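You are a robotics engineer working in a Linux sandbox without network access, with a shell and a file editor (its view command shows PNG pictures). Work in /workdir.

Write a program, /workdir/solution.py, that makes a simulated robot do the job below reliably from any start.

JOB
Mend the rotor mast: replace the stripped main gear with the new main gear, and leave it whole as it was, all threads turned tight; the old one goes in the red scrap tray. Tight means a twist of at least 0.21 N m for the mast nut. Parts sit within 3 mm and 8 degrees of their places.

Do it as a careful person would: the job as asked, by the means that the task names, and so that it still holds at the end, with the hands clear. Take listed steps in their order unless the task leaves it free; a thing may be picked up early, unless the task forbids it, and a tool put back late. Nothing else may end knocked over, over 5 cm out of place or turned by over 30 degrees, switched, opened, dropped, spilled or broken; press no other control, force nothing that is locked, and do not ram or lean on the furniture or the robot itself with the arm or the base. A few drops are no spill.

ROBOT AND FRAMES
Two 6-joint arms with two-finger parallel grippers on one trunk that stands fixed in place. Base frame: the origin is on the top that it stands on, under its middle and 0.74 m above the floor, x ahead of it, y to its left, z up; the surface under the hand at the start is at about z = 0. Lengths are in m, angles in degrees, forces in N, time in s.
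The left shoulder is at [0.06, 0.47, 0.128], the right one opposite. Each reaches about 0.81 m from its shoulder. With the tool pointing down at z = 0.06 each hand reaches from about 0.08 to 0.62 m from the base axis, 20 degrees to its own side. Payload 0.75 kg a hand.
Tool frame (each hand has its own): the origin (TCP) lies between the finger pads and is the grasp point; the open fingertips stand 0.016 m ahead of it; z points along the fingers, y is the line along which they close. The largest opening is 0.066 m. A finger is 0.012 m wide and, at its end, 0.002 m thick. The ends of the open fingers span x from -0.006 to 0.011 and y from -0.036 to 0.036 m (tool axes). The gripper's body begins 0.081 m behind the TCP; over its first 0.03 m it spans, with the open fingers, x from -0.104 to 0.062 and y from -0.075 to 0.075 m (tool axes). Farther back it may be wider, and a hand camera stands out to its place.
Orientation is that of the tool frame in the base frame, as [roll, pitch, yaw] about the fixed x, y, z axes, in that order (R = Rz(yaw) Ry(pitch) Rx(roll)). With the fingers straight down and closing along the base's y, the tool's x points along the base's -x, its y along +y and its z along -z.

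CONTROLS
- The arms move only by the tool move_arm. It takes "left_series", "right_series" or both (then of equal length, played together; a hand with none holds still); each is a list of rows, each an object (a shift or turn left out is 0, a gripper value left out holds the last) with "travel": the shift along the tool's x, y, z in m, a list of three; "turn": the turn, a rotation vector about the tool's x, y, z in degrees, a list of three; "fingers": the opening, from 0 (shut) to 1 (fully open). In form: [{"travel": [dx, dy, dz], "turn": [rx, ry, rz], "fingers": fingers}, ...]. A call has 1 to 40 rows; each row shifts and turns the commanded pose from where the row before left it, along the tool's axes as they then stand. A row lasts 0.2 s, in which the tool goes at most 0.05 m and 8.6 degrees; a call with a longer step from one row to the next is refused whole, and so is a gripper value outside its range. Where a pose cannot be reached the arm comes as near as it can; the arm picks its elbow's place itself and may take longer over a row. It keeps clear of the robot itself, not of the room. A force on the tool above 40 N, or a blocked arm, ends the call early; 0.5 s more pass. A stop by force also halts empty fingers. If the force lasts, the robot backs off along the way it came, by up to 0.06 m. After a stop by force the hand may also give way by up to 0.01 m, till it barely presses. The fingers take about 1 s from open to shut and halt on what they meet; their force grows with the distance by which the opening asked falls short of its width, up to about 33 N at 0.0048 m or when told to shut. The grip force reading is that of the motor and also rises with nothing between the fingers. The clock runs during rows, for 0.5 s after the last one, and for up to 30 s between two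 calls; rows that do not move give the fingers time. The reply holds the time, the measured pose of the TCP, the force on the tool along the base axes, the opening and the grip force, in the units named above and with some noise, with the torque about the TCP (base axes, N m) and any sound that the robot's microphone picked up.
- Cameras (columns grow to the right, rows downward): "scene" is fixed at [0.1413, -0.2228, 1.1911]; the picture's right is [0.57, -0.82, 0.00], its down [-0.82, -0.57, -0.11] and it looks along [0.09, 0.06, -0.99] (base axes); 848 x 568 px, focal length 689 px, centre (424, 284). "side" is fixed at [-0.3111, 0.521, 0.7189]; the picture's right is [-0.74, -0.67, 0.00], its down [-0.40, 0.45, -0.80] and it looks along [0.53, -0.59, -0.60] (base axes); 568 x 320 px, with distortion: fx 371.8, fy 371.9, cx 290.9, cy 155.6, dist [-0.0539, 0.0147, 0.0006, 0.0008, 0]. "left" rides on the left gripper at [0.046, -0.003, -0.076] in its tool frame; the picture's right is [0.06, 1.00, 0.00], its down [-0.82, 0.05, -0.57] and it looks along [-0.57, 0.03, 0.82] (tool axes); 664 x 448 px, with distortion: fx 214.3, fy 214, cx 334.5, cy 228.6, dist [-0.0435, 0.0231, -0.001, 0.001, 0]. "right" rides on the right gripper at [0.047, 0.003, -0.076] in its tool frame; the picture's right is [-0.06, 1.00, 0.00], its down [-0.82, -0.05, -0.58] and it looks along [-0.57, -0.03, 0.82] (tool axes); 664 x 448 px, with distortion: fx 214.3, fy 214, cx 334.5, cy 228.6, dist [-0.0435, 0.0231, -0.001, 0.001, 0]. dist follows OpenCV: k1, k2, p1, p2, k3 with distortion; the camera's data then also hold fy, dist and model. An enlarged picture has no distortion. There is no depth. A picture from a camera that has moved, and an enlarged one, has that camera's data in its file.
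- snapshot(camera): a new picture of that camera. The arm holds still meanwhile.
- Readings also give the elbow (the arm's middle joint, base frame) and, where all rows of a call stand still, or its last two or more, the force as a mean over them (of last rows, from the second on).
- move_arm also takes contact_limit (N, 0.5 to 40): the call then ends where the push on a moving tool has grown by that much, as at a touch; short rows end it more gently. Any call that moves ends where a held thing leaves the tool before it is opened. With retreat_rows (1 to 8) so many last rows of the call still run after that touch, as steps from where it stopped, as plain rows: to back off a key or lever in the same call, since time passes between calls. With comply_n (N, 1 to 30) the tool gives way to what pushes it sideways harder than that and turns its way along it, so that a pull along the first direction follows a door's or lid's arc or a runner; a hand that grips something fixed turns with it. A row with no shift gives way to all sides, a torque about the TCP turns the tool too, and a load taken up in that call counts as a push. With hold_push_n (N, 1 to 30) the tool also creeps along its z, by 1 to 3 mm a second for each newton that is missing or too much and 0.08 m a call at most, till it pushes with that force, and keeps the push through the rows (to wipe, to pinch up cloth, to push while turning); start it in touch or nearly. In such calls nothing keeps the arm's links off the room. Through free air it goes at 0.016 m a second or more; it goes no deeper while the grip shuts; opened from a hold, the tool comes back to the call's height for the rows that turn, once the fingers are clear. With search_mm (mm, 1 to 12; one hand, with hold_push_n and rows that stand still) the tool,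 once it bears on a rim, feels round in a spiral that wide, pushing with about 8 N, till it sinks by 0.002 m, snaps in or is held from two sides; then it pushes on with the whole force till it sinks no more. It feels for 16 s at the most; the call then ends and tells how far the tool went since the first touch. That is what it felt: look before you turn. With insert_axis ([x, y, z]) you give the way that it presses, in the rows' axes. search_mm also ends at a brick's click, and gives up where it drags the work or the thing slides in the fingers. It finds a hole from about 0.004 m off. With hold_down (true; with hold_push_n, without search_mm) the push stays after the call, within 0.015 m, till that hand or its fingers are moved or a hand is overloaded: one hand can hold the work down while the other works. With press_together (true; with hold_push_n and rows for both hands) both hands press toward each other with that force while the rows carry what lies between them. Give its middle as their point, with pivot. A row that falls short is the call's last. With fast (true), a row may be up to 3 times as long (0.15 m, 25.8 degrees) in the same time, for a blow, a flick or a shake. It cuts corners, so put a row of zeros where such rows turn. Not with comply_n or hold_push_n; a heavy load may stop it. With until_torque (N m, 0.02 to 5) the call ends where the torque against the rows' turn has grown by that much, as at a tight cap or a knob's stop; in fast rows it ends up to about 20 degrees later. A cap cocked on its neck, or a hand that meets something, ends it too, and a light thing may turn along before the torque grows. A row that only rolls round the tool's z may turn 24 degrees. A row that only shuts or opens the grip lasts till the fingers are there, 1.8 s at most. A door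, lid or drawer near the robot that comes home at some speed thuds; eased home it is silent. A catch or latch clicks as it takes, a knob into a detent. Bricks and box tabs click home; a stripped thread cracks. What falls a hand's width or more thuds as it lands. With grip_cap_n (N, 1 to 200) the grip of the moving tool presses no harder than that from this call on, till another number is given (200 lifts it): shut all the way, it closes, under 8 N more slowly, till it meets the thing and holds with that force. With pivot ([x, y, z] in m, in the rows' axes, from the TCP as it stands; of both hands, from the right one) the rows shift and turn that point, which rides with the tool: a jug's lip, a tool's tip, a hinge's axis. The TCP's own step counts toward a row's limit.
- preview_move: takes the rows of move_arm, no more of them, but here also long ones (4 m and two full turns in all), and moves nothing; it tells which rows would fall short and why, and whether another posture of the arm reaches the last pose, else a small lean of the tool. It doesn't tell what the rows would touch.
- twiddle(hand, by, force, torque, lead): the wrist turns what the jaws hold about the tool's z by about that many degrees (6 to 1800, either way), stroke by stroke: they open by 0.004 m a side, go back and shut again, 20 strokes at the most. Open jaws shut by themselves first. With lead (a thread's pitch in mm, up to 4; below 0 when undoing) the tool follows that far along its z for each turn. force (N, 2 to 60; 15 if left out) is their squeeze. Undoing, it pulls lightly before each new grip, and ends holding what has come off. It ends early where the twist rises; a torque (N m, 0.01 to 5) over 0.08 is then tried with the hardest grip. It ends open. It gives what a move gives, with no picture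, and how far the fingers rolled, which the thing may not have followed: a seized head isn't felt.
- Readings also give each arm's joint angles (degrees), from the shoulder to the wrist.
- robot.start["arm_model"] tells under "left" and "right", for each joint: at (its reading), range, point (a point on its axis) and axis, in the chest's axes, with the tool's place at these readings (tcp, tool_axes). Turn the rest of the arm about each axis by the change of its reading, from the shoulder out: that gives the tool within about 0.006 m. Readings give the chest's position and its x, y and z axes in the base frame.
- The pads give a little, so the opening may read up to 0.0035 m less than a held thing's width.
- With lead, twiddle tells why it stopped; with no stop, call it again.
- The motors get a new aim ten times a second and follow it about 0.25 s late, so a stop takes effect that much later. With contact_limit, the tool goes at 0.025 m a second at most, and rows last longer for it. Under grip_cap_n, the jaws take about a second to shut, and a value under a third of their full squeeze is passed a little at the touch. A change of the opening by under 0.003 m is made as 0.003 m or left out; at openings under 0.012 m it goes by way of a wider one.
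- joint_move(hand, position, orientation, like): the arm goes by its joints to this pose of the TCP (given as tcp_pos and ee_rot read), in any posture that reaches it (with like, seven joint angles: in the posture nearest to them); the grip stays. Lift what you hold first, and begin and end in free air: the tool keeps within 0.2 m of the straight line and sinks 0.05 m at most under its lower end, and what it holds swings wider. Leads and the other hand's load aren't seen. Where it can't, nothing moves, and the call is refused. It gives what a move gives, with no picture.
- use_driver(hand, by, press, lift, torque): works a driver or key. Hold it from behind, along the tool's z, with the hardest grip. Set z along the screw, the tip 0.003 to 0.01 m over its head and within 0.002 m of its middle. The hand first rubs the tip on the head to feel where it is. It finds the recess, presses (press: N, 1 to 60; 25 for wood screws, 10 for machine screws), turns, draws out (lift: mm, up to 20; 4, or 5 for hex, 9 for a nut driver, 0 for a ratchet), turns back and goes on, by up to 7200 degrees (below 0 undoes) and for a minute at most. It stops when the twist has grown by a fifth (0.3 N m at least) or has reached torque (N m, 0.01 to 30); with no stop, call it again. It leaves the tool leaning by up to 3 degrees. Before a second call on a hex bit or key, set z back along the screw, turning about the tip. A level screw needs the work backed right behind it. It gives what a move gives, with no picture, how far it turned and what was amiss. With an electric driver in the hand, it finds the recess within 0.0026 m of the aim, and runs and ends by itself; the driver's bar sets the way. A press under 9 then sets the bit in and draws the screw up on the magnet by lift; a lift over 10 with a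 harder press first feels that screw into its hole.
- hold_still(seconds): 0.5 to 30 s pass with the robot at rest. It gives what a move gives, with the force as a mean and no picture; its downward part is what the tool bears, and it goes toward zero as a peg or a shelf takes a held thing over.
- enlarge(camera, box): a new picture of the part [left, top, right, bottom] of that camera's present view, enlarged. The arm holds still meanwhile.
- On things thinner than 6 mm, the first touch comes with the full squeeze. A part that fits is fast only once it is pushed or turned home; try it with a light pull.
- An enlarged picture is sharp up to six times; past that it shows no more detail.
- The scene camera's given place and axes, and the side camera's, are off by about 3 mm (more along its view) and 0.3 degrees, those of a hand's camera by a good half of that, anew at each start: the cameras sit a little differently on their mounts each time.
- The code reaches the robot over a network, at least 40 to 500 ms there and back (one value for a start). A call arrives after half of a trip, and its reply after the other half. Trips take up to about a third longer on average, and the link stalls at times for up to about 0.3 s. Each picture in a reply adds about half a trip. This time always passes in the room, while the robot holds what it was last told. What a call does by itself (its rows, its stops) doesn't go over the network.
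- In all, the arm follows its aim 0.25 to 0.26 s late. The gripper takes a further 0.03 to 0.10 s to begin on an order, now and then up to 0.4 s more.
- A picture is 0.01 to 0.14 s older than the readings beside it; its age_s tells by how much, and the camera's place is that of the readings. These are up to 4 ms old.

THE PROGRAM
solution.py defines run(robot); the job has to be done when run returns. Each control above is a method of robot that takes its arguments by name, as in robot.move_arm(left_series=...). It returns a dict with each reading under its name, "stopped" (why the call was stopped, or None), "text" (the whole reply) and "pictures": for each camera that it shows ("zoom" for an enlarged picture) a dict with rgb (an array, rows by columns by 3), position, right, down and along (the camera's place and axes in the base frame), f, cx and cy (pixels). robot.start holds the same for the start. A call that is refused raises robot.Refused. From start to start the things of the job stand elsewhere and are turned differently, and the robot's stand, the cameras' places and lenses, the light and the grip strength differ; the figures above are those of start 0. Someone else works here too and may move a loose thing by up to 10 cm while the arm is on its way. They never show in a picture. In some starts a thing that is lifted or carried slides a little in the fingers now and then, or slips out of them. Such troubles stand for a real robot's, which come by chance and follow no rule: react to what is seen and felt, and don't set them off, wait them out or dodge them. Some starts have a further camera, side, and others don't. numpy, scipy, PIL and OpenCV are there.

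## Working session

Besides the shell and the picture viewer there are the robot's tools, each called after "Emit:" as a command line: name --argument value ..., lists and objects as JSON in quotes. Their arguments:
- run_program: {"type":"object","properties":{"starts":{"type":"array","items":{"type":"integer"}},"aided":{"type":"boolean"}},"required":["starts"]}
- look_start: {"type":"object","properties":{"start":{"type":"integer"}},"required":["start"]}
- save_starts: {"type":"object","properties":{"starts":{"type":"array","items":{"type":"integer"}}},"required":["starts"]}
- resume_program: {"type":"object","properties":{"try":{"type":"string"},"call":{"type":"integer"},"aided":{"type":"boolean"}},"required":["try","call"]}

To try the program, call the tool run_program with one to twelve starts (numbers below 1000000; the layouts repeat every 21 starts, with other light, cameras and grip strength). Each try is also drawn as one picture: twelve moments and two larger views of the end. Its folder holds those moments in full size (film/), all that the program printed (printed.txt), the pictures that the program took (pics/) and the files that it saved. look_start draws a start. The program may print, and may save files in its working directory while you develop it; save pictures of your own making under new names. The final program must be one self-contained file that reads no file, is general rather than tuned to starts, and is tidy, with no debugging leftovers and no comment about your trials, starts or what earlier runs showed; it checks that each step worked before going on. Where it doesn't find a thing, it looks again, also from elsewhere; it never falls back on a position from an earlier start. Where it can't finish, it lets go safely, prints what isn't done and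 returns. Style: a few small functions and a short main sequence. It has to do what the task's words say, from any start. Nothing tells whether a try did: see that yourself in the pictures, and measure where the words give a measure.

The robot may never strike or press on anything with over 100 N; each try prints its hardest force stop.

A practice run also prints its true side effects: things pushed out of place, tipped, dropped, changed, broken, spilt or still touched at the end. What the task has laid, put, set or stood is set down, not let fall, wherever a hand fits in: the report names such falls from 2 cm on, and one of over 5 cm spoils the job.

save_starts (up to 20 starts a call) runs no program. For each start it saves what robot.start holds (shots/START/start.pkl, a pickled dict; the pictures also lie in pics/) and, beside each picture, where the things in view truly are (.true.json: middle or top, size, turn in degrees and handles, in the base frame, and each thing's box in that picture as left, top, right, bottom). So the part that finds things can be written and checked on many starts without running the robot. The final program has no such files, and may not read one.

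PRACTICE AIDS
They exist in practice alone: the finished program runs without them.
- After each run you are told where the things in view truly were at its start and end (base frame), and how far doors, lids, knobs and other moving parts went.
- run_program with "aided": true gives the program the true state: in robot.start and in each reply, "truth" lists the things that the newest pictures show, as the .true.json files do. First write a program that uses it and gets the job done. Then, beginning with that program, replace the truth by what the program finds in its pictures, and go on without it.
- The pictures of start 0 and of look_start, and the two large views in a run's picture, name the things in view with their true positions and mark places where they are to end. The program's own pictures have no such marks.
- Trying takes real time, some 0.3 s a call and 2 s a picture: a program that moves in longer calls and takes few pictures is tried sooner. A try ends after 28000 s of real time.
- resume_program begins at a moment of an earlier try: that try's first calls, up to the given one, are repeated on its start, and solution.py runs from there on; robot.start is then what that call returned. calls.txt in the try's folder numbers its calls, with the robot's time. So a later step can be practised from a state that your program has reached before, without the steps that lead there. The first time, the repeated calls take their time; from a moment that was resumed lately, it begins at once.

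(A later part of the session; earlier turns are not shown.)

```bash
cd /workdir; ls runs/017_start1 | head -30; cat runs/017_start1/printed.txt | cut -c1-200 | head -150; echo ------; cat runs/018*/printed.txt | cut -c1-200 | head -120
```

```text
calls.txt
f0005_1.jpg
f0010_2.jpg
f0011_3.jpg
f0011_4.jpg
f0011_5.jpg
f0014_6.jpg
f0017_7.jpg
f0019_8.jpg
f0020_9.jpg
f0024_10.jpg
f0025_11.jpg
f0031_12.jpg
f0032_13.jpg
f0038_14.jpg
f0039_15.jpg
f0045_16.jpg
f0046_17.jpg
f0052_18.jpg
f0053_19.jpg
f0059_20.jpg
f0060_21.jpg
f0066_22.jpg
f0067_23.jpg
f0077_24.jpg
f0078_25.jpg
f0080_26.jpg
f0081_27.jpg
f0089_28.jpg
f0092_29.jpg
==== step 0 at call 0 (0 s, cpu 1) {}
==== find the work
[1]   move  x1 to [280. 450. 280.] err [-2.3 -1.8  0. ] [ 0.1 -0.4  0.1] play [0.16 0.99 0.5  0.24 0.23 0.19]
[5] calibrate s0.69 [-0.2 -2.2  0.3] [ 0.  0. -0.] eye [ 46.   -4.3 -74.7]
[6]   move  x1 to [ 280. -450.  280.] err [-1.4 -1.   0.2] [ 0.5 -0.2  0. ] play [0.16 1.01 0.52 0.25 0.24 0.19]
[10] calibrate s0.70 [ 1.7  2.  -2.2] [-0.  0. -0.] eye [ 48.5   3.  -78.1]
[11] spot new gear True c0.63 s0.60 [ 14.4 298.5  10.6] y37.8 l1.9 |est-true [ 0.1 -1.9  0.6] ty218.0 tt0
[11] spot scrap tray True c0.90 s0.96 [  11.5 -249.4    9.6] y-0.0 l5.2 |est-true [-2.4  0.6 -0.9] ty0.0 tt0
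[12]   move  x1 to [  50. -100.  250.] err [ 0.4  0.8 -4.1] [-0.9  0.4  0.1] play [0.14 0.95 0.5  0.22 0.2  0.2 ]
[13]   move  x1 to [  50. -100.  250.] err [ 1.1  1.2 -3.2] [-0.3  0.2  0.1] play [0.15 1.   0.51 0.22 0.19 0.19]
[14] look True s0.77 shift [ 0.8 -4.2  1.5] [-1.8 -1.6  3.1] at [  50. -104.  248.]
[15]   move  x1 to [  0. -20. 240.] err [-0.8  0.4 -2.2] [-0.5 -0.1  0.1] play [0.12 0.98 0.52 0.26 0.19 0.18]
[16]   move  x1 to [  0. -20. 240.] err [-0.1  1.3 -1.6] [-0.  -0.1  0. ] play [0.13 0.99 0.52 0.27 0.17 0.19]
[17] look True s0.79 shift [-1.2  0.3 -1. ] [-0.1  0.   0. ] at [ -4. -20. 238.]
==== step 1 at call 17 (49 s, cpu 11) {'move_arm': (8, 23, 54), 'hold_still': (2, 3, 0), 'snapshot': (5, 9, 0), 'enlarge': (2, 3, 0)}
==== unscrew the nut
[18]   move  x1 to [ -0.  -0. 212.] err [ 0.7 -0.1  2.2] [ 0.1 -0.2 -0.2] play [0.13 1.   0.49 0.27 0.19 0.17]
[19] look True s0.72 shift [-0.2 -0.1 -0.4] [-0.  0. -0.] at [ -1.  -1. 214.]
[20] gauge mast nut True s0.80 [  0.1   0.2 167.3] y0.0 l0.0 |est-true [0.1 0.2 0.3] ty0.0 tt0
[21]   move  x1 to [  0.   0. 187.] err [ 0.4 -0.7 -0.1] [-0.3  0.  -0.2] play [0.13 0.99 0.5  0.28 0.22 0.18]
[23] roll (np.float64(191.1),) True q6 164.2 tw -0.01 at [  0.5  -0.3 186.9] w0.045 F[-0.1, -1.2, -1.1]
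[24] look True s0.59 shift [-2.   2.   1.1] [ 0.3 -0.1  0. ] at [ -0.  -1. 188.]
[25] gauge mast nut True s0.83 [  0.4  -0.4 167.7] y0.0 l0.0 |est-true [ 0.4 -0.4  0.7] ty0.0 tt0
[26]   move  x1 to [  0.  -0. 187.] err [-0.1  0.9  1.1] [ 0.1 -0.  -0.1] play [0.14 0.98 0.47 0.29 0.2  0.19]
[28] roll (-330,) True q6 -165.4 tw 0.05 at [ -1.6   1.2 188.4] w0.0299 F[-1.4, 0.8, 2.0]
[30] roll (np.float64(331.0),) True q6 164.4 tw 0.02 at [ -0.1   0.3 188.1] w0.0459 F[0.8, 1.8, 1.3]
[31] look True s0.63 shift [-0.2  0.2 -0.2] [-0.1 -0.2 -0.1] at [  1.  -2. 188.]
[32] gauge mast nut True s0.79 [ -0.   -0.2 169. ] y-0.0 l0.0 |est-true [ 0.  -0.2  1. ] ty-29.0 tt0
[33]   move  x1 to [ -0.  -0. 188.] err [-0.9  0.  -0.5] [ 0.1  0.1 -0. ] play [0.13 0.99 0.49 0.29 0.21 0.18]
[35] roll (-330,) True q6 -164.7 tw 0.05 at [ -2.3   0.8 189.2] w0.0304 F[0.2, 0.6, 1.8]
[37] roll (np.float64(330.20000000000005),) True q6 163.9 tw -0.03 at [  0.1  -0.6 188.7] w0.0464 F[-0.1, 0.5, 0.4]
[38] look True s0.65 shift [-0.1  0.4 -0.2] [-0.1 -0.1 -0. ] at [  1.  -3. 188.]
[39] gauge mast nut True s0.81 [ -0.2  -0.2 169.9] y0.0 l0.0 |est-true [-0.2 -0.2  0.9] ty-57.0 tt0
[40]   move  x1 to [ -0.  -0. 189.] err [0.6 0.7 0.1] [ 0.2 -0.1 -0. ] play [0.13 0.99 0.48 0.29 0.23 0.18]
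[42] roll (-330,) True q6 -165.4 tw 0.02 at [ -2.    1.1 190. ] w0.0302 F[-0.7, 2.3, 5.5]
[44] roll (np.float64(330.9),) True q6 164.5 tw -0.02 at [  0.4   0.2 189.4] w0.0463 F[2.8, 4.6, 2.5]
[45] look True s0.64 shift [-0.1  0.2 -0.1] [-0.1 -0.  -0. ] at [  2.  -2. 189.]
[46] gauge mast nut True s0.80 [ -0.2  -0.  170.9] y-0.0 l0.0 |est-true [-0.2  1.   0.9] ty-88.0 tt0
[47]   move  x1 to [ -0.  -0. 190.] err [-0.4 -0.9 -0.8] [-0.2  0.1 -0.1] play [0.13 0.99 0.5  0.29 0.21 0.18]
[49] roll (-330,) True q6 -164.9 tw 0.04 at [ -2.9   0.4 190.8] w0.0302 F[-1.2, -0.5, 5.2]
[51] roll (np.float64(330.5),) True q6 164.4 tw -0.0 at [  0.4  -0.1 190. ] w0.0463 F[1.0, 2.7, 1.3]
[52] look True s0.63 shift [ 0. -0. -0.] [-0.  0. -0.] at [  1.  -3. 190.]
[53] gauge mast nut True s0.81 [ -0.3   0.1 171.7] y-0.0 l0.1 |est-true [-0.3  0.1  0.7] ty243.0 tt0
[54]   move  x1 to [ -0.   0. 191.] err [ 0.1 -0.7 -0.8] [-0.   0.1  0.4] play [0.14 1.   0.52 0.29 0.23 0.22]
[56] roll (-330,) True q6 -165.0 tw 0.04 at [ -2.8   0.8 191.9] w0.0302 F[0.0, -0.2, 7.0]
[58] roll (np.float64(330.6),) True q6 164.5 tw -0.0 at [  0.5  -0.9 192.3] w0.0463 F[-0.1, -1.6, -0.7]
[59] look True s0.64 shift [-0.1  0.3 -0.1] [0. 0. 0.] at [  2.  -3. 192.]
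[60] gauge mast nut True s0.81 [ -0.2  -0.  173.1] y-0.0 l0.0 |est-true [-0.2  1.   0.1] ty213.0 tt0
[61]   move  x1 to [ -0.  -0. 193.] err [-0.  -0.1  0.2] [-0.1 -0.  -0. ] play [0.13 0.99 0.51 0.29 0.22 0.22]
[63] roll (-330,) True q6 -164.4 tw 0.01 at [ -2.7   1.4 193.9] w0.0302 F[-2.3, -0.9, 4.6]
[65] roll (np.float64(330.0),) True q6 164.2 tw 0.05 at [  0.2   0.1 194. ] w0.0463 F[2.4, 2.4, 0.4]
[66] look True s0.64 shift [ 0.1 -0.2  0. ] [-0. -0.  0.] at [  1.  -2. 194.]
[67] gauge mast nut True s0.80 [ -0.2   0.1 174.3] y-0.0 l0.1 |est-true [-0.2  1.1  0.3] ty183.0 tt0
[68]   move  x1 to [ -0.   0. 194.] err [ 0.1 -0.6  0.2] [-0.1 -0.1 -0. ] play [0.14 1.   0.52 0.29 0.21 0.21]
[70] roll (-330,) True q6 -165.0 tw 0.02 at [ -2.5   1.1 194.8] w0.0302 F[-0.7, -0.3, 0.4]
[72] roll (165.0,) True q6 -1.3 tw 0.01 at [ -0.7   0.2 194.9] w0.0463 F[0.6, 0.6, 0.5]
==== step 2 at call 72 (256 s, cpu 16) {'move_arm': (47, 196, 320), 'hold_still': (2, 3, 0), 'snapshot': (13, 25, 0), 'enlarge': (10, 17, 0)}
==== take off the nut
[75]   move  x1 to [ -0.   0. 235.] err [-0.  -0.2  0.7] [0.  0.1 0.1] play [0.14 1.   0.51 0.3  0.2  0.2 ]
[76]   move  x1 to [ -0.   0. 235.] err [ 0.5  0.  -2. ] [ 0.  -0.   0.1] play [0.14 1.   0.47 0.29 0.16 0.22]
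[77] look True s0.64 shift [ 1.8 -1.6 -0.8] [-0.2  0.1 -0. ] at [  0.  -2. 233.]
[78] gauge mast nut True s0.84 [ -0.2   0.6 174. ] y0.0 l0.1 |est-true [-0.2  0.6 -0. ] ty153.0 tt0
[79]   move  x1 to [ -0.   1. 223.] err [1.1 0.4 0.4] [-0.  -0.   0.2] play [0.15 0.98 0.51 0.29 0.17 0.24]
[80] look True s0.70 shift [ 0.7 -0.1  0.1] [0.1 0.2 0.1] at [ -1.  -0. 224.]
[81] gauge mast nut True s0.83 [  0.2   0.4 174.1] y0.0 l0.1 |est-true [0.2 0.4 0.1] ty153.0 tt0
[83]   move  x2 to [  0.   0. 202.] err [-0.2  1.4 -0.8] [0.2 0.2 0.2] play [0.15 0.97 0.49 0.25 0.17 0.21]
[85]   move  x2 to [  0.   0. 194.] err [-0.3 -0.   0.6] [ 0.1 -0.1  0.1] play [0.15 0.96 0.48 0.22 0.17 0.18]
[89] hold  mast nut s0.77 w0.031 d [-1.5 -0.4  0.8] [-0.2  0.1  0. ] part [ -1.4  -0.9 204.2] y0.3 l0.2 |est-true [-0.4  1.1  0.2] ty152.0 tt0
[90]   move  x1 to [ 135. -202.  225.] err [-1.5 -0.6 -1.3] [0.8 0.7 0. ] play [0.1  0.98 0.52 0.18 0.17 0.13]
[91]   move  x1 to [ 135. -202.   80.] err [-0.8  0.2  0.5] [ 0.2  0.3 -0. ] play [0.1  0.98 0.52 0.21 0.19 0.15]
[92] look True s0.88 shift [2.1 0.6 0.3] [ 0.2 -0.1 -0.2] at [ 134. -202.   81.]
[93] hold  mast nut s0.79 w0.031 d [-0.2 -0.   0.5] [ 0.1 -0.2 -0. ] part [ 134.3 -199.9   60.4] y-0.1 l0.6 |est-true [ 0.3  4.  -1.6] ty151.0 tt0
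[94]   move  x1 to [ 135. -202.   39.] err [ 1.  -1.3  0.1] [0.1 0.  0.1] play [0.13 0.98 0.53 0.22 0.2  0.18]
[96] lower x2 -2.2 part [ 136.3 -200.3    7.8] y0.1 l0.2 F[-1.4, -0.3, 18.3]
==== step 3 at call 100 (322 s, cpu 18) {'move_arm': (67, 246, 406), 'hold_still': (2, 3, 0), 'snapshot': (17, 31, 0), 'enlarge': (14, 24, 0)}
==== take off the head
[106]   move  x1 to [  0.   3. 235.] err [ 0.4 -0.9 -1.3] [-0.3 -0.5 -0.2] play [0.11 1.   0.58 0.17 0.23 0.16]
[107]   move  x1 to [  0.   3. 235.] err [ 0.4  0.9 -1.8] [-0.2 -0.3  0.1] play [0.13 0.98 0.59 0.21 0.26 0.16]
[108] look True s0.59 shift [ 0.1 -0.6 -0.2] [-0.1  0.1  0.2] at [ -2.   2. 233.]
[108] gauge rotor head True s0.76 [ -0.1   0.1 136.9] y0.1 l0.1 |est-true [-0.1  1.1 -1.6] ty0.0 tt0
[109]   move  x1 to [ -0.   3. 187.] err [ 0.  -0.8 -4.1] [-0.8  0.2  0. ] play [0.14 0.93 0.58 0.23 0.28 0.15]
[110] look True s0.56 shift [ 0.2 -0.4  0.2] [-0.  0.  0.] at [ -2.   1. 183.]
[110] gauge rotor head True s0.75 [ -0.1   0.1 137.2] y0.2 l0.1 |est-true [-0.1  1.1 -1.3] ty0.0 tt0
[111]   move  x1 to [ -0.   3. 165.] err [1.  0.6 1.9] [ 0.  -0.2  0.1] play [0.14 0.93 0.63 0.25 0.31 0.15]
[116]   move  x5 to [ -0.   3. 157.] err [-1.  -0.3 -0.9] [-0.   0.2 -0. ] play [0.14 0.96 0.5  0.25 0.3  0.13]
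[121] hold  rotor head s0.73 w0.0311 d [-3.  -0.4 -1.3] [-0.2  0.3  4. ] part [ -0.2   0.6 205.8] y-3.9 l0.6 |est-true [ 0.8  0.8 -0.7] ty-4.0 tt0
[122]   move  x1 to [130. -70. 225.] err [-0.2 -0.5 -0.4] [ 0.1  0.5 -0.1] play [0.12 0.94 0.49 0.2  0.27 0.13]
[123]   move  x1 to [130. -70.  79.] err [-0.3 -0.3 -0.4] [0.1 0.2 0.2] play [0.13 0.95 0.48 0.23 0.27 0.14]
[124] look True s0.89 shift [ 0.4 -1.8  0.1] [ 0.1 -0.1 -0.2] at [128. -73.  79.]
[125] hold  rotor head s0.74 w0.0311 d [-0.3 -0.   0.2] [ 0.2 -0.1  0. ] part [128.  -72.8  59.7] y0.1 l0.5 |est-true [ 0.   1.1 -0.8] ty0.0 tt1
[126]   move  x1 to [130. -70.  37.] err [ 0.5  0.9 -0.7] [ 0.2 -0.  -0.1] play [0.13 0.93 0.49 0.24 0.25 0.14]
[127] lower x1 -1.5 part [130.4 -69.2   8.5] y-0.0 l0.2 F[1.7, 1.6, 13.2]
==== step 4 at call 131 (391 s, cpu 21) {'move_arm': (92, 302, 514), 'hold_still': (2, 3, 0), 'snapshot': (21, 38, 0), 'enlarge': (16, 27, 0)}
==== take off the swashplate
[137]   move  x1 to [  0.   3. 225.] err [-0.8  0.6 -2.7] [-0.5 -0.3  0.2] play [0.09 0.95 0.47 0.19 0.24 0.13]
[138]   move  x1 to [  0.   3. 220.] err [ 0.5  1.7 -0.4] [ 0.1 -0.2  0.2] play [0.1  0.98 0.5  0.2  0.23 0.12]
[139] look True s0.64 shift [-0.5  0.2 -0.3] [-0.   0.1  0.1] at [ -2.   4. 220.]
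[139] gauge swashplate True s0.87 [ -0.1  -0.  102. ] y-0.8 l0.0 |est-true [-0.1  1.   0. ] ty0.0 tt0
[140]   move  x1 to [ -0.   3. 170.] err [ 0.5 -0.8 -1. ] [-0.3 -0.1 -0.1] play [0.1  0.97 0.49 0.21 0.24 0.12]
[141] look True s0.61 shift [-0.2 -0.  -0.3] [-0. -0.  0.] at [ -2.   1. 169.]
[141] gauge swashplate True s0.78 [ -0.1   0.  102.1] y0.2 l0.1 |est-true [-0.1  1.   0.1] ty0.0 tt0
[142]   move  x1 to [ -0.   3. 148.] err [ 0.6 -0.7  2.1] [ 0.3 -0.1  0. ] play [0.09 1.   0.48 0.2  0.23 0.1 ]
[144]   move  x2 to [ -0.   3. 140.] err [0.6 0.1 0.3] [-0.1 -0.  -0.3] play [0.09 1.   0.51 0.2  0.24 0.08]
[150] hold  swashplate s0.75 w0.018 d [-0.8 -0.3 -0. ] [-0.2  0.2  2.9] part [ -2.2  -0.7 187.7] y-2.7 l0.4 |est-true [-0.1 -0.5  0.7] ty-3.0 tt0
[151]   move  x1 to [  42. -124.  225.] err [-1.4  0.8 -0.6] [0.3 0.1 0.1] play [0.1  0.98 0.48 0.23 0.21 0.08]
[152]   move  x1 to [  42. -124.   98.] err [-1.1 -0.9 -0.6] [ 0.1  0.2 -0.2] play [0.1  1.   0.45 0.25 0.2  0.09]
[153] look True s0.62 shift [-1.3 -0.2  0.4] [-0.   0.1  0.1] at [  40. -125.   98.]
[154] hold  swashplate s0.71 w0.018 d [-0.  -0.1 -0.1] [ 0.2 -0.1  0.1] part [  37.5 -126.    59.9] y-90.1 l0.3 |est-true [0.5 1.  0.9] ty270.0 tt0
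[155]   move  x1 to [  42. -125.   56.] err [-0.1  1.3  0.4] [0.2 0.1 0.3] play [0.1  0.99 0.46 0.27 0.2  0.06]
[156] lower x1 0.7 part [  40.5 -124.5   10.7] y-89.6 l0.3 F[-0.9, -0.5, 13.8]
==== step 5 at call 160 (461 s, cpu 25) {'move_arm': (115, 357, 619), 'hold_still': (2, 3, 0), 'snapshot': (25, 46, 0), 'enlarge': (18, 31, 0)}
==== take off the block
[166]   move  x1 to [  0.   3. 225.] err [ 0.6 -0.7  0.5] [-0.2 -0.3 -0.3] play [0.09 0.99 0.45 0.26 0.19 0.09]
[167]   move  x1 to [  0.   3. 182.] err [-0.8 -0.6 -1.7] [-0.4  0.  -0.1] play [0.1  0.98 0.44 0.27 0.2  0.11]
[168] look True s0.71 shift [ 1.3  0.1 -0.2] [ 0.1 -0.2 -0.1] at [ -2.   2. 180.]
[168] gauge bearing block True s0.87 [-0.5  0.1 73.8] y-0.0 l0.0 |est-true [ 0.5  1.1 -0.2] ty0.0 tt0
[169]   move  x1 to [ -0.   3. 132.] err [1.2 2.1 1.2] [ 0.1 -0.1  0.2] play [0.1  0.95 0.49 0.28 0.22 0.09]
[170] look True s0.69 shift [ 0.1 -0.1 -0.2] [ 0. -0. -0.] at [ -1.   4. 133.]
[170] gauge bearing block True s0.86 [-0.4 -0.1 74. ] y0.0 l0.1 |est-true [ 0.6  0.9 -0. ] ty0.0 tt0
[171]   move  x1 to [ -0.   3. 110.] err [-0.3 -0.9  1.6] [ 0.  -0.  -0.1] play [0.1  0.98 0.48 0.27 0.23 0.09]
[172]   move  x1 to [ -0.   3. 102.] err [-0.1  0.  -0.1] [ 0.  -0.1 -0. ] play [0.1  0.99 0.47 0.28 0.22 0.1 ]
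[179] hold  bearing block s0.84 w0.0286 d [-1.8 -0.3 -0.7] [-0.3  0.2 -0. ] part [ -1.9  -1.4 196.4] y-0.0 l0.4 |est-true [ 0.1 -0.3  0.4] ty-3.0 tt0
[180]   move  x1 to [ -39. -125.  225.] err [-1.  -0.6  1.3] [ 0.5 -0.2  0.1] play [0.1  0.93 0.44 0.28 0.19 0.11]
[181]   move  x1 to [ -39. -125.   87.] err [-0.1 -1.7  0.2] [ 0.  -0.1  0.2] play [0.1  0.96 0.4  0.27 0.18 0.14]
[182] look True s0.71 shift [-1.4 -0.   0. ] [ 0.   0.2 -0.2] at [ -40. -126.   87.]
[183] hold  bearing block s0.91 w0.0286 d [ 0.  -0.  -0.2] [ 0.  -0.2  0. ] part [ -41.7 -126.3   60.3] y-90.0 l0.1 |est-true [0.3 0.7 1.3] ty267.0 tt1
[184]   move  x1 to [ -39. -125.   45.] err [ 0.2 -0.1  1.3] [ 0.   0.1 -0. ] play [0.09 0.97 0.42 0.27 0.21 0.12]
[185] lower x1 0.2 part [ -39.  -123.7   10.2] y-89.9 l0.3 F[-0.9, -3.8, 19.5]
==== step 6 at call 189 (528 s, cpu 27) {'move_arm': (138, 413, 737), 'hold_still': (2, 3, 0), 'snapshot': (29, 52, 0), 'enlarge': (20, 34, 0)}
==== scrap the old gear
[194]   move  x1 to [  11. -249.  225.] err [-1.3 -0.2 -0.4] [ 0.4  0.  -0.2] play [0.07 0.94 0.38 0.29 0.23 0.13]
[195]   move  x1 to [  11. -249.  150.] err [-0.4  0.2 -1.1] [ 0.3  0.2 -0.1] play [0.09 0.94 0.36 0.33 0.21 0.12]
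[196] look True s0.88 shift [ 1.2 -0.3  0.2] [-0.  -0.3  0.1] at [  11. -249.  149.]
[196] spot scrap tray True c0.74 s0.95 [  11.9 -249.7    9.7] y-0.0 l0.6 |est-true [-3.   0.2 -0.8] ty0.0 tt0
[200]   move  x1 to [ -1.  -2. 225.] err [-2.9 -0.1 -3.3] [-0.7  0.2 -0.1] play [0.06 0.92 0.38 0.27 0.25 0.06]
[201]   move  x1 to [ -1.  -2. 157.] err [-0.2  0.9  0.7] [-0.3 -0.3  0.4] play [0.07 0.91 0.41 0.29 0.28 0.06]
[202] look True s0.49 shift [-0.1 -1.4 -1.1] [-0.2  0.1  0.1] at [ -3.  -3. 157.]
[202] gauge stripped gear True s0.71 [ 0.  -0.4 46.8] y-1.3 l0.0 |est-true [0.  0.6 0.8] ty0.0 tt0
[203]   move  x1 to [ -1.  -3. 108.] err [-0.2  1.5 -1.3] [0.2 0.1 0.2] play [0.07 0.88 0.41 0.25 0.24 0.06]
[204] look True s0.44 shift [ 0.2 -0.2 -0.3] [ 0. -0. -0.] at [ -3.  -2. 106.]
[204] gauge stripped gear True s0.73 [-0.2 -0.1 46.6] y-1.5 l0.0 |est-true [-0.1  0.9  0.6] ty0.0 tt0
[205]   move  x1 to [-1. -3. 86.] err [0.3 0.9 1.3] [ 0.2 -0.1  0. ] play [0.08 0.88 0.42 0.24 0.23 0.06]
[210]   move  x5 to [-1. -3. 78.] err [-0.1  0.1  0.4] [-0.1  0.1  0.1] play [0.08 0.88 0.42 0.19 0.18 0.08]
[217] hold  stripped gear s0.61 w0.0313 d [ 0.3 -0.5  1.4] [ 0.3 -0.4 -0.3] part [ -0.8  -0.7 190.3] y-1.8 l0.5 |est-true [1.1 0.3 0.3] ty0.0 tt0
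[218]   move  x1 to [  10. -252.  225.] err [ 1.2  0.3 -0.8] [0.8 0.1 0.3] play [0.06 0.91 0.4  0.13 0.19 0.06]
[219]   move  x1 to [  10. -252.   96.] err [ 0.9  0.  -0.4] [ 0.1  0.3 -0.3] play [0.07 0.87 0.41 0.1  0.19 0.06]
[220] look True s0.73 shift [ 0.3  0.  -0.6] [ 0.1  0.1 -0.2] at [   9. -252.   96.]
[221] hold  stripped gear s0.58 w0.0313 d [-0.   0.1 -0. ] [ 0.1 -0.1  0.3] part [  11.  -249.1   63.6] y-10.6 l0.5 |est-true [0.1 0.7 0.6] ty-9.0 tt0
[222]   move  x1 to [  10. -252.   54.] err [-1.6 -0.  -1.7] [ 0.1  0.3 -0.3] play [0.07 0.87 0.38 0.06 0.17 0.06]
[223] lower x1 0.1 part [  13.7 -247.5   14.2] y-10.1 l1.0 F[-1.5, -2.6, 12.3]
------
==== step 7 at call 232 (0 s, cpu 1) {}
==== fit the new gear
[233]     glide to [ 50. 300. 280.] err [ 1.7  0.5 -5.3] [ 1.1  0.4 -0.1] F[1.9, -1.1, 1.7]
[233]   move  x1 to [ 50. 300. 280.] err [ 1.7  0.5 -5.3] [ 1.1  0.4 -0.1] play [0.16 0.94 0.52 0.27 0.21 0.18]
[234]     glide to [ 50. 300. 220.] err [ 0.3  0.3 -2. ] [0.3 0.1 0.2] F[1.4, -1.3, 0.0]
[234]   move  x1 to [ 50. 300. 220.] err [ 0.3  0.3 -2. ] [0.3 0.1 0.2] play [0.16 0.96 0.5  0.29 0.2  0.16]
[235] look True s0.75 shift [-4.7 -6.6  3. ] [-2.   1.9  3.9] at [ 46. 294. 221.]
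[236]     glide to [ 15. 295. 221.] err [0.4 1.3 0.9] [ 0.1 -0.3  0. ] F[0.6, 0.4, -1.5]
[236]   move  x1 to [ 15. 295. 221.] err [0.4 1.3 0.9] [ 0.1 -0.3  0. ] play [0.16 0.93 0.49 0.26 0.2  0.16]
[237]     glide to [ 15. 295. 162.] err [-1.4  0.6 -1. ] [0.1 0.2 0.1] F[0.9, -0.2, -0.4]
[237]   move  x1 to [ 15. 295. 162.] err [-1.4  0.6 -1. ] [0.1 0.2 0.1] play [0.16 0.94 0.47 0.25 0.2  0.14]
[238] look True s0.91 shift [-0.5 -0.4 -0.3] [-0.1  0.1 -0.1] at [ 13. 295. 160.]
[238] spot new gear True c0.47 s0.40 [ 13.6 300.6  13.3] y34.7 l2.4 |est-true [-0.7  1.1  3.3] ty218.0 tt0
[240]     glide to [ 15. 300. 124.] err [ 0.6  0.  -0.3] [-0.  -0.2 -0.1] F[0.8, -1.1, 0.5]
[240]   move  x1 to [ 15. 300. 124.] err [ 0.6  0.  -0.3] [-0.  -0.2 -0.1] play [0.16 0.94 0.46 0.27 0.18 0.15]
[241] look True s0.92 shift [-0.2 -0.  -0.1] [ 0.   0.  -0.1] at [ 16. 300. 124.]
[241] spot new gear True c0.45 s0.47 [ 13.7 300.   12.6] y34.9 l1.4 |est-true [-0.3 -0.3  2.6] ty218.0 tt0
[242]     glide to [ 16. 297.  74.] err [ 1.3  1.7 -1.2] [0.3 0.  0. ] F[-2.2, 2.1, -1.7]
[242]   move  x1 to [ 16. 297.  74.] err [ 1.3  1.7 -1.2] [0.3 0.  0. ] play [0.18 0.92 0.46 0.25 0.19 0.16]
[243] look True s0.93 shift [-0.8 -0.2  0.2] [-0.1  0.  -0. ] at [ 16. 299.  73.]
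[243] spot new gear True c0.42 s0.56 [ 14.2 300.   11.3] y40.6 l0.9 |est-true [ 0.4 -0.1  1.3] ty218.0 tt0
[244]     glide to [ 17. 298.  50.] err [-0.7 -0.7  0.3] [-0.   0.1 -0. ] F[-1.5, 1.5, -1.2]
[244]   move  x1 to [ 17. 298.  50.] err [-0.7 -0.7  0.3] [-0.   0.1 -0. ] play [0.2  0.92 0.47 0.24 0.2  0.17]
[245]     glide to [ 17. 298.  42.] err [-0.5 -1.   0.8] [-0.1  0.1  0.1] F[-0.3, -0.3, -0.8]
[246]     glide to [ 17. 298.  42.] err [ 0.8 -0.5  0.9] [ 0.  -0.2 -0.1] F[0.8, 1.0, -0.9]
[246]   move  x2 to [ 17. 298.  42.] err [ 0.8 -0.5  0.9] [ 0.  -0.2 -0.1] play [0.21 0.92 0.5  0.23 0.23 0.17]
[248]     glide to [ 18. 297.  67.] err [ 0.  -0.6 -1.6] [ 0.1  0.2 -0.2] F[0.4, 1.1, -5.2]
[249]     glide to [ 18. 297.  90.] err [ 0.7 -1.  -0.6] [0.3 0.2 0.1] F[-0.6, 0.7, -4.7]
[251] hold  new gear s0.61 w0.0308 d [1.3 0.3 2.2] [0.2 1.2 3.8] part [ 14.9 299.5  56.3] y36.8 l2.2 |est-true [ 0.3  0.1 -0.7] ty218.0 tt0
[252]     glide to [ 18. 296.  93.] err [ 0.3 -0.4 -1. ] [-0.   0.   0.1] F[-0.6, 0.8, -4.9]
[253]     glide to [ 70. 196.  93.] err [-0.6 -1.4 -1.9] [ 0.2  0.4 -0.1] F[-0.2, 0.4, -2.0]
[253]   move  x1 to [ 70. 196.  93.] err [-0.6 -1.4 -1.9] [ 0.2  0.4 -0.1] play [0.2  0.87 0.46 0.2  0.2  0.16]
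[254]     glide to [ 70. 196.  93.] err [-0.4  0.7 -4.4] [0.5 0.2 0.1] F[0.4, -0.8, -1.9]
[254]   move  x1 to [ 70. 196.  93.] err [-0.4  0.7 -4.4] [0.5 0.2 0.1] play [0.21 0.91 0.45 0.18 0.19 0.13]
[255] look True s0.95 shift [1.3 0.5 0.4] [ 0.  -0.1  0.1] at [ 71. 198.  89.]
[256] hold  new gear s0.66 w0.0308 d [-0.3 -0.  -0.4] [-0.1 -1.7  0.1] part [ 70.8 201.2  56.4] y0.1 l1.1 |est-true [0.8 0.5 0.4] ty182.0 tt1
[257]     glide to [ 70. 196.  51.] err [ 1.4 -0.4  1.5] [-0.2 -0.2  0. ] F[-1.3, 0.3, -2.6]
[257]   move  x1 to [ 70. 196.  51.] err [ 1.4 -0.4  1.5] [-0.2 -0.2  0. ] play [0.21 0.92 0.46 0.18 0.18 0.13]
[258]     glide to [ 70. 196.  39.] err [1.2 0.  4.7] [-0.2 -0.2  0.1] F[1.8, 0.0, 6.1]
[258] lower x1 0.7 part [ 71.2 199.9  10.6] y0.1 l0.2 F[1.8, 0.0, 6.1]
[261]     glide to [ 72. 196.  72.] err [-0.7  0.1 -0.9] [ 0.   0.1 -0.2] F[-1.7, 1.3, -3.3]
[262]     glide to [ 72. 196. 100.] err [-0.   0.7 -0.5] [ 0.1  0.2 -0. ] F[-0.1, -0.2, -2.1]
[263]     glide to [ 72. 196. 131.] err [-0.5 -0.1 -1.2] [-0.   0.1 -0. ] F[-0.1, 0.3, -3.8]
[264]     glide to [ 72. 196. 162.] err [-0.5  0.2  0.2] [-0.1 -0.  -0.2] F[-0.9, -0.2, -3.8]
[265]     glide to [ 72. 196. 194.] err [-0.3  0.1  0.7] [ 0.   0.1 -0.1] F[-1.2, 0.9, -3.2]
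[266]     glide to [ 72. 196. 225.] err [-0.4  0.1  0.6] [-0.   0.1 -0. ] F[-5.0, 6.7, -3.7]
[267]     glide to [  0.   0. 225.] err [ 2.  -0.3  0.6] [ 0.4 -0.5  0. ] F[2.7, -5.7, 2.7]
[267]   move  x1 to [  0.   0. 225.] err [ 2.  -0.3  0.6] [ 0.4 -0.5  0. ] play [0.21 0.88 0.4  0.12 0.24 0.13]
[268]     glide to [  0.   0. 220.] err [ 0.8  0.3 -5.9] [0.7 0.  0.1] F[1.9, -4.7, 1.6]
[268]   move  x1 to [  0.   0. 220.] err [ 0.8  0.3 -5.9] [0.7 0.  0.1] play [0.21 0.92 0.38 0.15 0.24 0.13]
[269] look True s0.77 shift [-0.8  1.   0.8] [-0.1 -0.1  0.1] at [ -0.   1. 215.]
[270]     glide to [  0.   0. 140.] err [-0.7 -1.5  2.2] [-0.3 -0.1 -0.3] F[0.4, -1.5, -0.3]
[270]   move  x1 to [  0.   0. 140.] err [-0.7 -1.5  2.2] [-0.3 -0.1 -0.3] play [0.22 0.92 0.41 0.14 0.24 0.11]
[271] look True s0.78 shift [-0.2  0.2 -0.5] [ 0.1 -0.1 -0.1] at [ -1.  -1. 142.]
[273]     glide to [ -1.  -1. 169.] err [-1.2  3.2 -5.4] [ 0.4 -0.   0. ] F[0.2, 1.1, -4.1]
[274]     glide to [ -1.  -1. 197.] err [-0.9  1.5 -5.1] [0.5 0.3 0.1] F[-2.6, 5.5, -2.7]
[275]     glide to [ -1.  -1. 225.] err [-0.4  1.2 -5.5] [0.3 0.1 0.2] F[-2.4, 7.1, -3.5]
[276]     glide to [ 69. 203. 225.] err [-0.3  1.8  1.7] [-0.6  0.1  0.2] F[0.5, -1.2, 0.0]
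[276]   move  x1 to [ 69. 203. 225.] err [-0.3  1.8  1.7] [-0.6  0.1  0.2] play [0.18 0.87 0.36 0.08 0.26 0.08]
[277]     glide to [ 69. 203. 121.] err [-3.2  0.5  1.6] [-0.1  0.1 -0.4] F[0.6, -1.0, 0.3]
[277]   move  x1 to [ 69. 203. 121.] err [-3.2  0.5  1.6] [-0.1  0.1 -0.4] play [0.17 0.92 0.33 0.06 0.29 0.06]
[278] look True s0.88 shift [-0.5 -0.4 -0.4] [-0.   0.2  0.1] at [ 65. 203. 122.]
[278] spot new gear True c0.32 s0.54 [ 70.5 199.7  11.7] y4.0 l0.8 |est-true [ 0.4 -0.5  1.7] ty182.0 tt0
[279]     glide to [ 69. 202.  73.] err [-0.1  0.6 -0.2] [-0.2  0.4 -0.1] F[-0.2, 0.1, -0.1]
[279]   move  x1 to [ 69. 202.  73.] err [-0.1  0.6 -0.2] [-0.2  0.4 -0.1] play [0.2  0.92 0.32 0.06 0.32 0.06]
[280] look True s0.81 shift [ 0.2 -0.2  0.3] [-0.1 -0.   0. ] at [ 69. 202.  73.]
[280] spot new gear True c0.45 s0.56 [ 70.8 200.2  10.8] y3.2 l0.4 |est-true [0.9 0.2 0.8] ty182.0 tt0
[281]     glide to [ 70. 203.  50.] err [ 0.5  0.3 -0. ] [ 0.  -0.2  0.3] F[0.3, 0.2, -1.3]
[281]   move  x1 to [ 70. 203.  50.] err [ 0.5  0.3 -0. ] [ 0.  -0.2  0.3] play [0.2  0.93 0.31 0.09 0.28 0.11]
[282]     glide to [ 70. 203.  42.] err [-0.8  0.1 -1.5] [ 0.   0.1 -0.1] F[-1.6, -0.3, -1.0]
[282]   move  x1 to [ 70. 203.  42.] err [-0.8  0.1 -1.5] [ 0.   0.1 -0.1] play [0.2  0.91 0.3  0.06 0.27 0.07]
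[284]     glide to [ 70. 203.  65.] err [-1.5  1.3 -3.4] [ 0.4  0.5 -0. ] F[-0.4, -0.3, -5.9]
[285]     glide to [ 70. 203.  90.] err [-1.9  0.3 -4. ] [ 0.4  0.5 -0.2] F[0.2, 0.7, -5.2]
[287] hold  new gear s0.48 w0.031 d [-2.8  0.3 -0.3] [-0.  -1.3  0.1] part [ 69.2 198.8  56.7] y3.2 l1.1 |est-true [-0.7 -1.  -1.3] ty182.0 tt0
[288]     glide to [ 68. 203. 122.] err [-1.   1.1 -5.1] [ 0.5  0.4 -0. ] F[-0.1, 1.0, -5.2]
[289]     glide to [ 68. 203. 158.] err [-1.9  1.8 -4.7] [ 0.4  0.2 -0.3] F[-0.2, 0.3, -5.2]
[290]     glide to [ 68. 203. 194.] err [-1.5  1.8 -4.2] [ 0.6  0.4 -0. ] F[-0.6, 0.2, -5.1]
[291]     glide to [ 68. 203. 229.] err [-0.6  1.9 -3.7] [ 0.7  0.3 -0.1] F[0.3, 0.1, -4.2]
[292]     glide to [ -2.   4. 229.] err [ 1.   1.7 -5.3] [ 0.9 -0.1  0.1] F[-0.5, 4.3, -3.6]
[292]   move  x1 to [ -2.   4. 229.] err [ 1.   1.7 -5.3] [ 0.9 -0.1  0.1] play [0.2  0.89 0.34 0.06 0.25 0.06]
[293]     glide to [ -2.   4. 229.] err [ 1.3 -0.7 -1.2] [ 0.1 -0.3  0. ] F[0.4, -0.6, -1.5]
[293]   move  x1 to [ -2.   4. 229.] err [ 1.3 -0.7 -1.2] [ 0.1 -0.3  0. ] play [0.2  0.92 0.31 0.09 0.25 0.06]
[294] look True s0.67 shift [0.8 0.4 0.1] [ 0.1 -0.1  0.1] at [  1.   4. 228.]
[295] hold  new gear s0.50 w0.031 d [0.  0.1 0.2] [-0.1 -0.1  0.2] part [  2.5  -0.3 198.8] y-0.0 l0.7 |est-true [0.3 0.7 0.8] ty179.0 tt1
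[296]     glide to [ -2.   4. 211.] err [ 0.   0.3 -7. ] [ 0.8 -0.   0.2] F[-0.8, 3.3, -4.8]
[297]     glide to [ -2.   4. 211.] err [ 0.4 -1.  -1.4] [0.2 0.1 0.1] F[1.5, -1.8, -1.0]
[298]     glide to [ -2.   4. 211.] err [ 0.  -1.8 -1.3] [-0.  -0.1 -0.3] F[3.7, -7.2, 1.6]
[299]     glide to [ -2.   4. 211.] err [-0.3  1.1 -0.2] [ 0.1 -0.1  0. ] F[1.3, 0.2, -1.2]
[300]     glide to [ -2.   4. 211.] err [-1.1  0.3  1.1] [-0.   0.2  0. ] F[-1.9, 2.8, -2.5]
[300]   move  x5 to [ -2.   4. 211.] err [-1.1  0.3  1.1] [-0.   0.2  0. ] play [0.21 1.04 0.23 0.11 0.22 0.07]
[301]     glide to [ -2.   4. 202.] err [ 0.5 -1.   4.4] [-0.5 -0.3  0.1] F[0.9, -2.5, 1.6]
[302]     glide to [ -2.   4. 192.] err [ 0.6 -1.1  3.4] [-0.6 -0.2  0.3] F[0.5, -3.3, 1.2]
[303]     glide to [ -2.   4. 182.] err [ 0.6 -1.   4.5] [-0.6  0.  -0.1] F[-0.1, 0.6, 1.9]
[304]     glide to [ -2.   4. 172.] err [ 0.3 -0.6  5.4] [-0.5 -0.2 -0.1] F[-0.7, 4.6, 5.6]
[304] lower x4 101.5 part [  0.4  -0.9 147.5] y-0.1 l0.5 F[-0.7, 4.6, 5.6]
Traceback (most recent call last):
  File "solution.py", line 934, in run
    save(b, i); print('====', name); step(b)
                                     ~~~~^^^
  File "solution.py", line 805, in fit_gear
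    put_on(bench, hand)
    ~~~~~~^^^^^^^^^^^^^
  File "solution.py", line 748, in put_on
    raise Trouble(f'the {part.name} does not go down the mast')
<run_path>.Trouble: the new gear does not go down the mast
```

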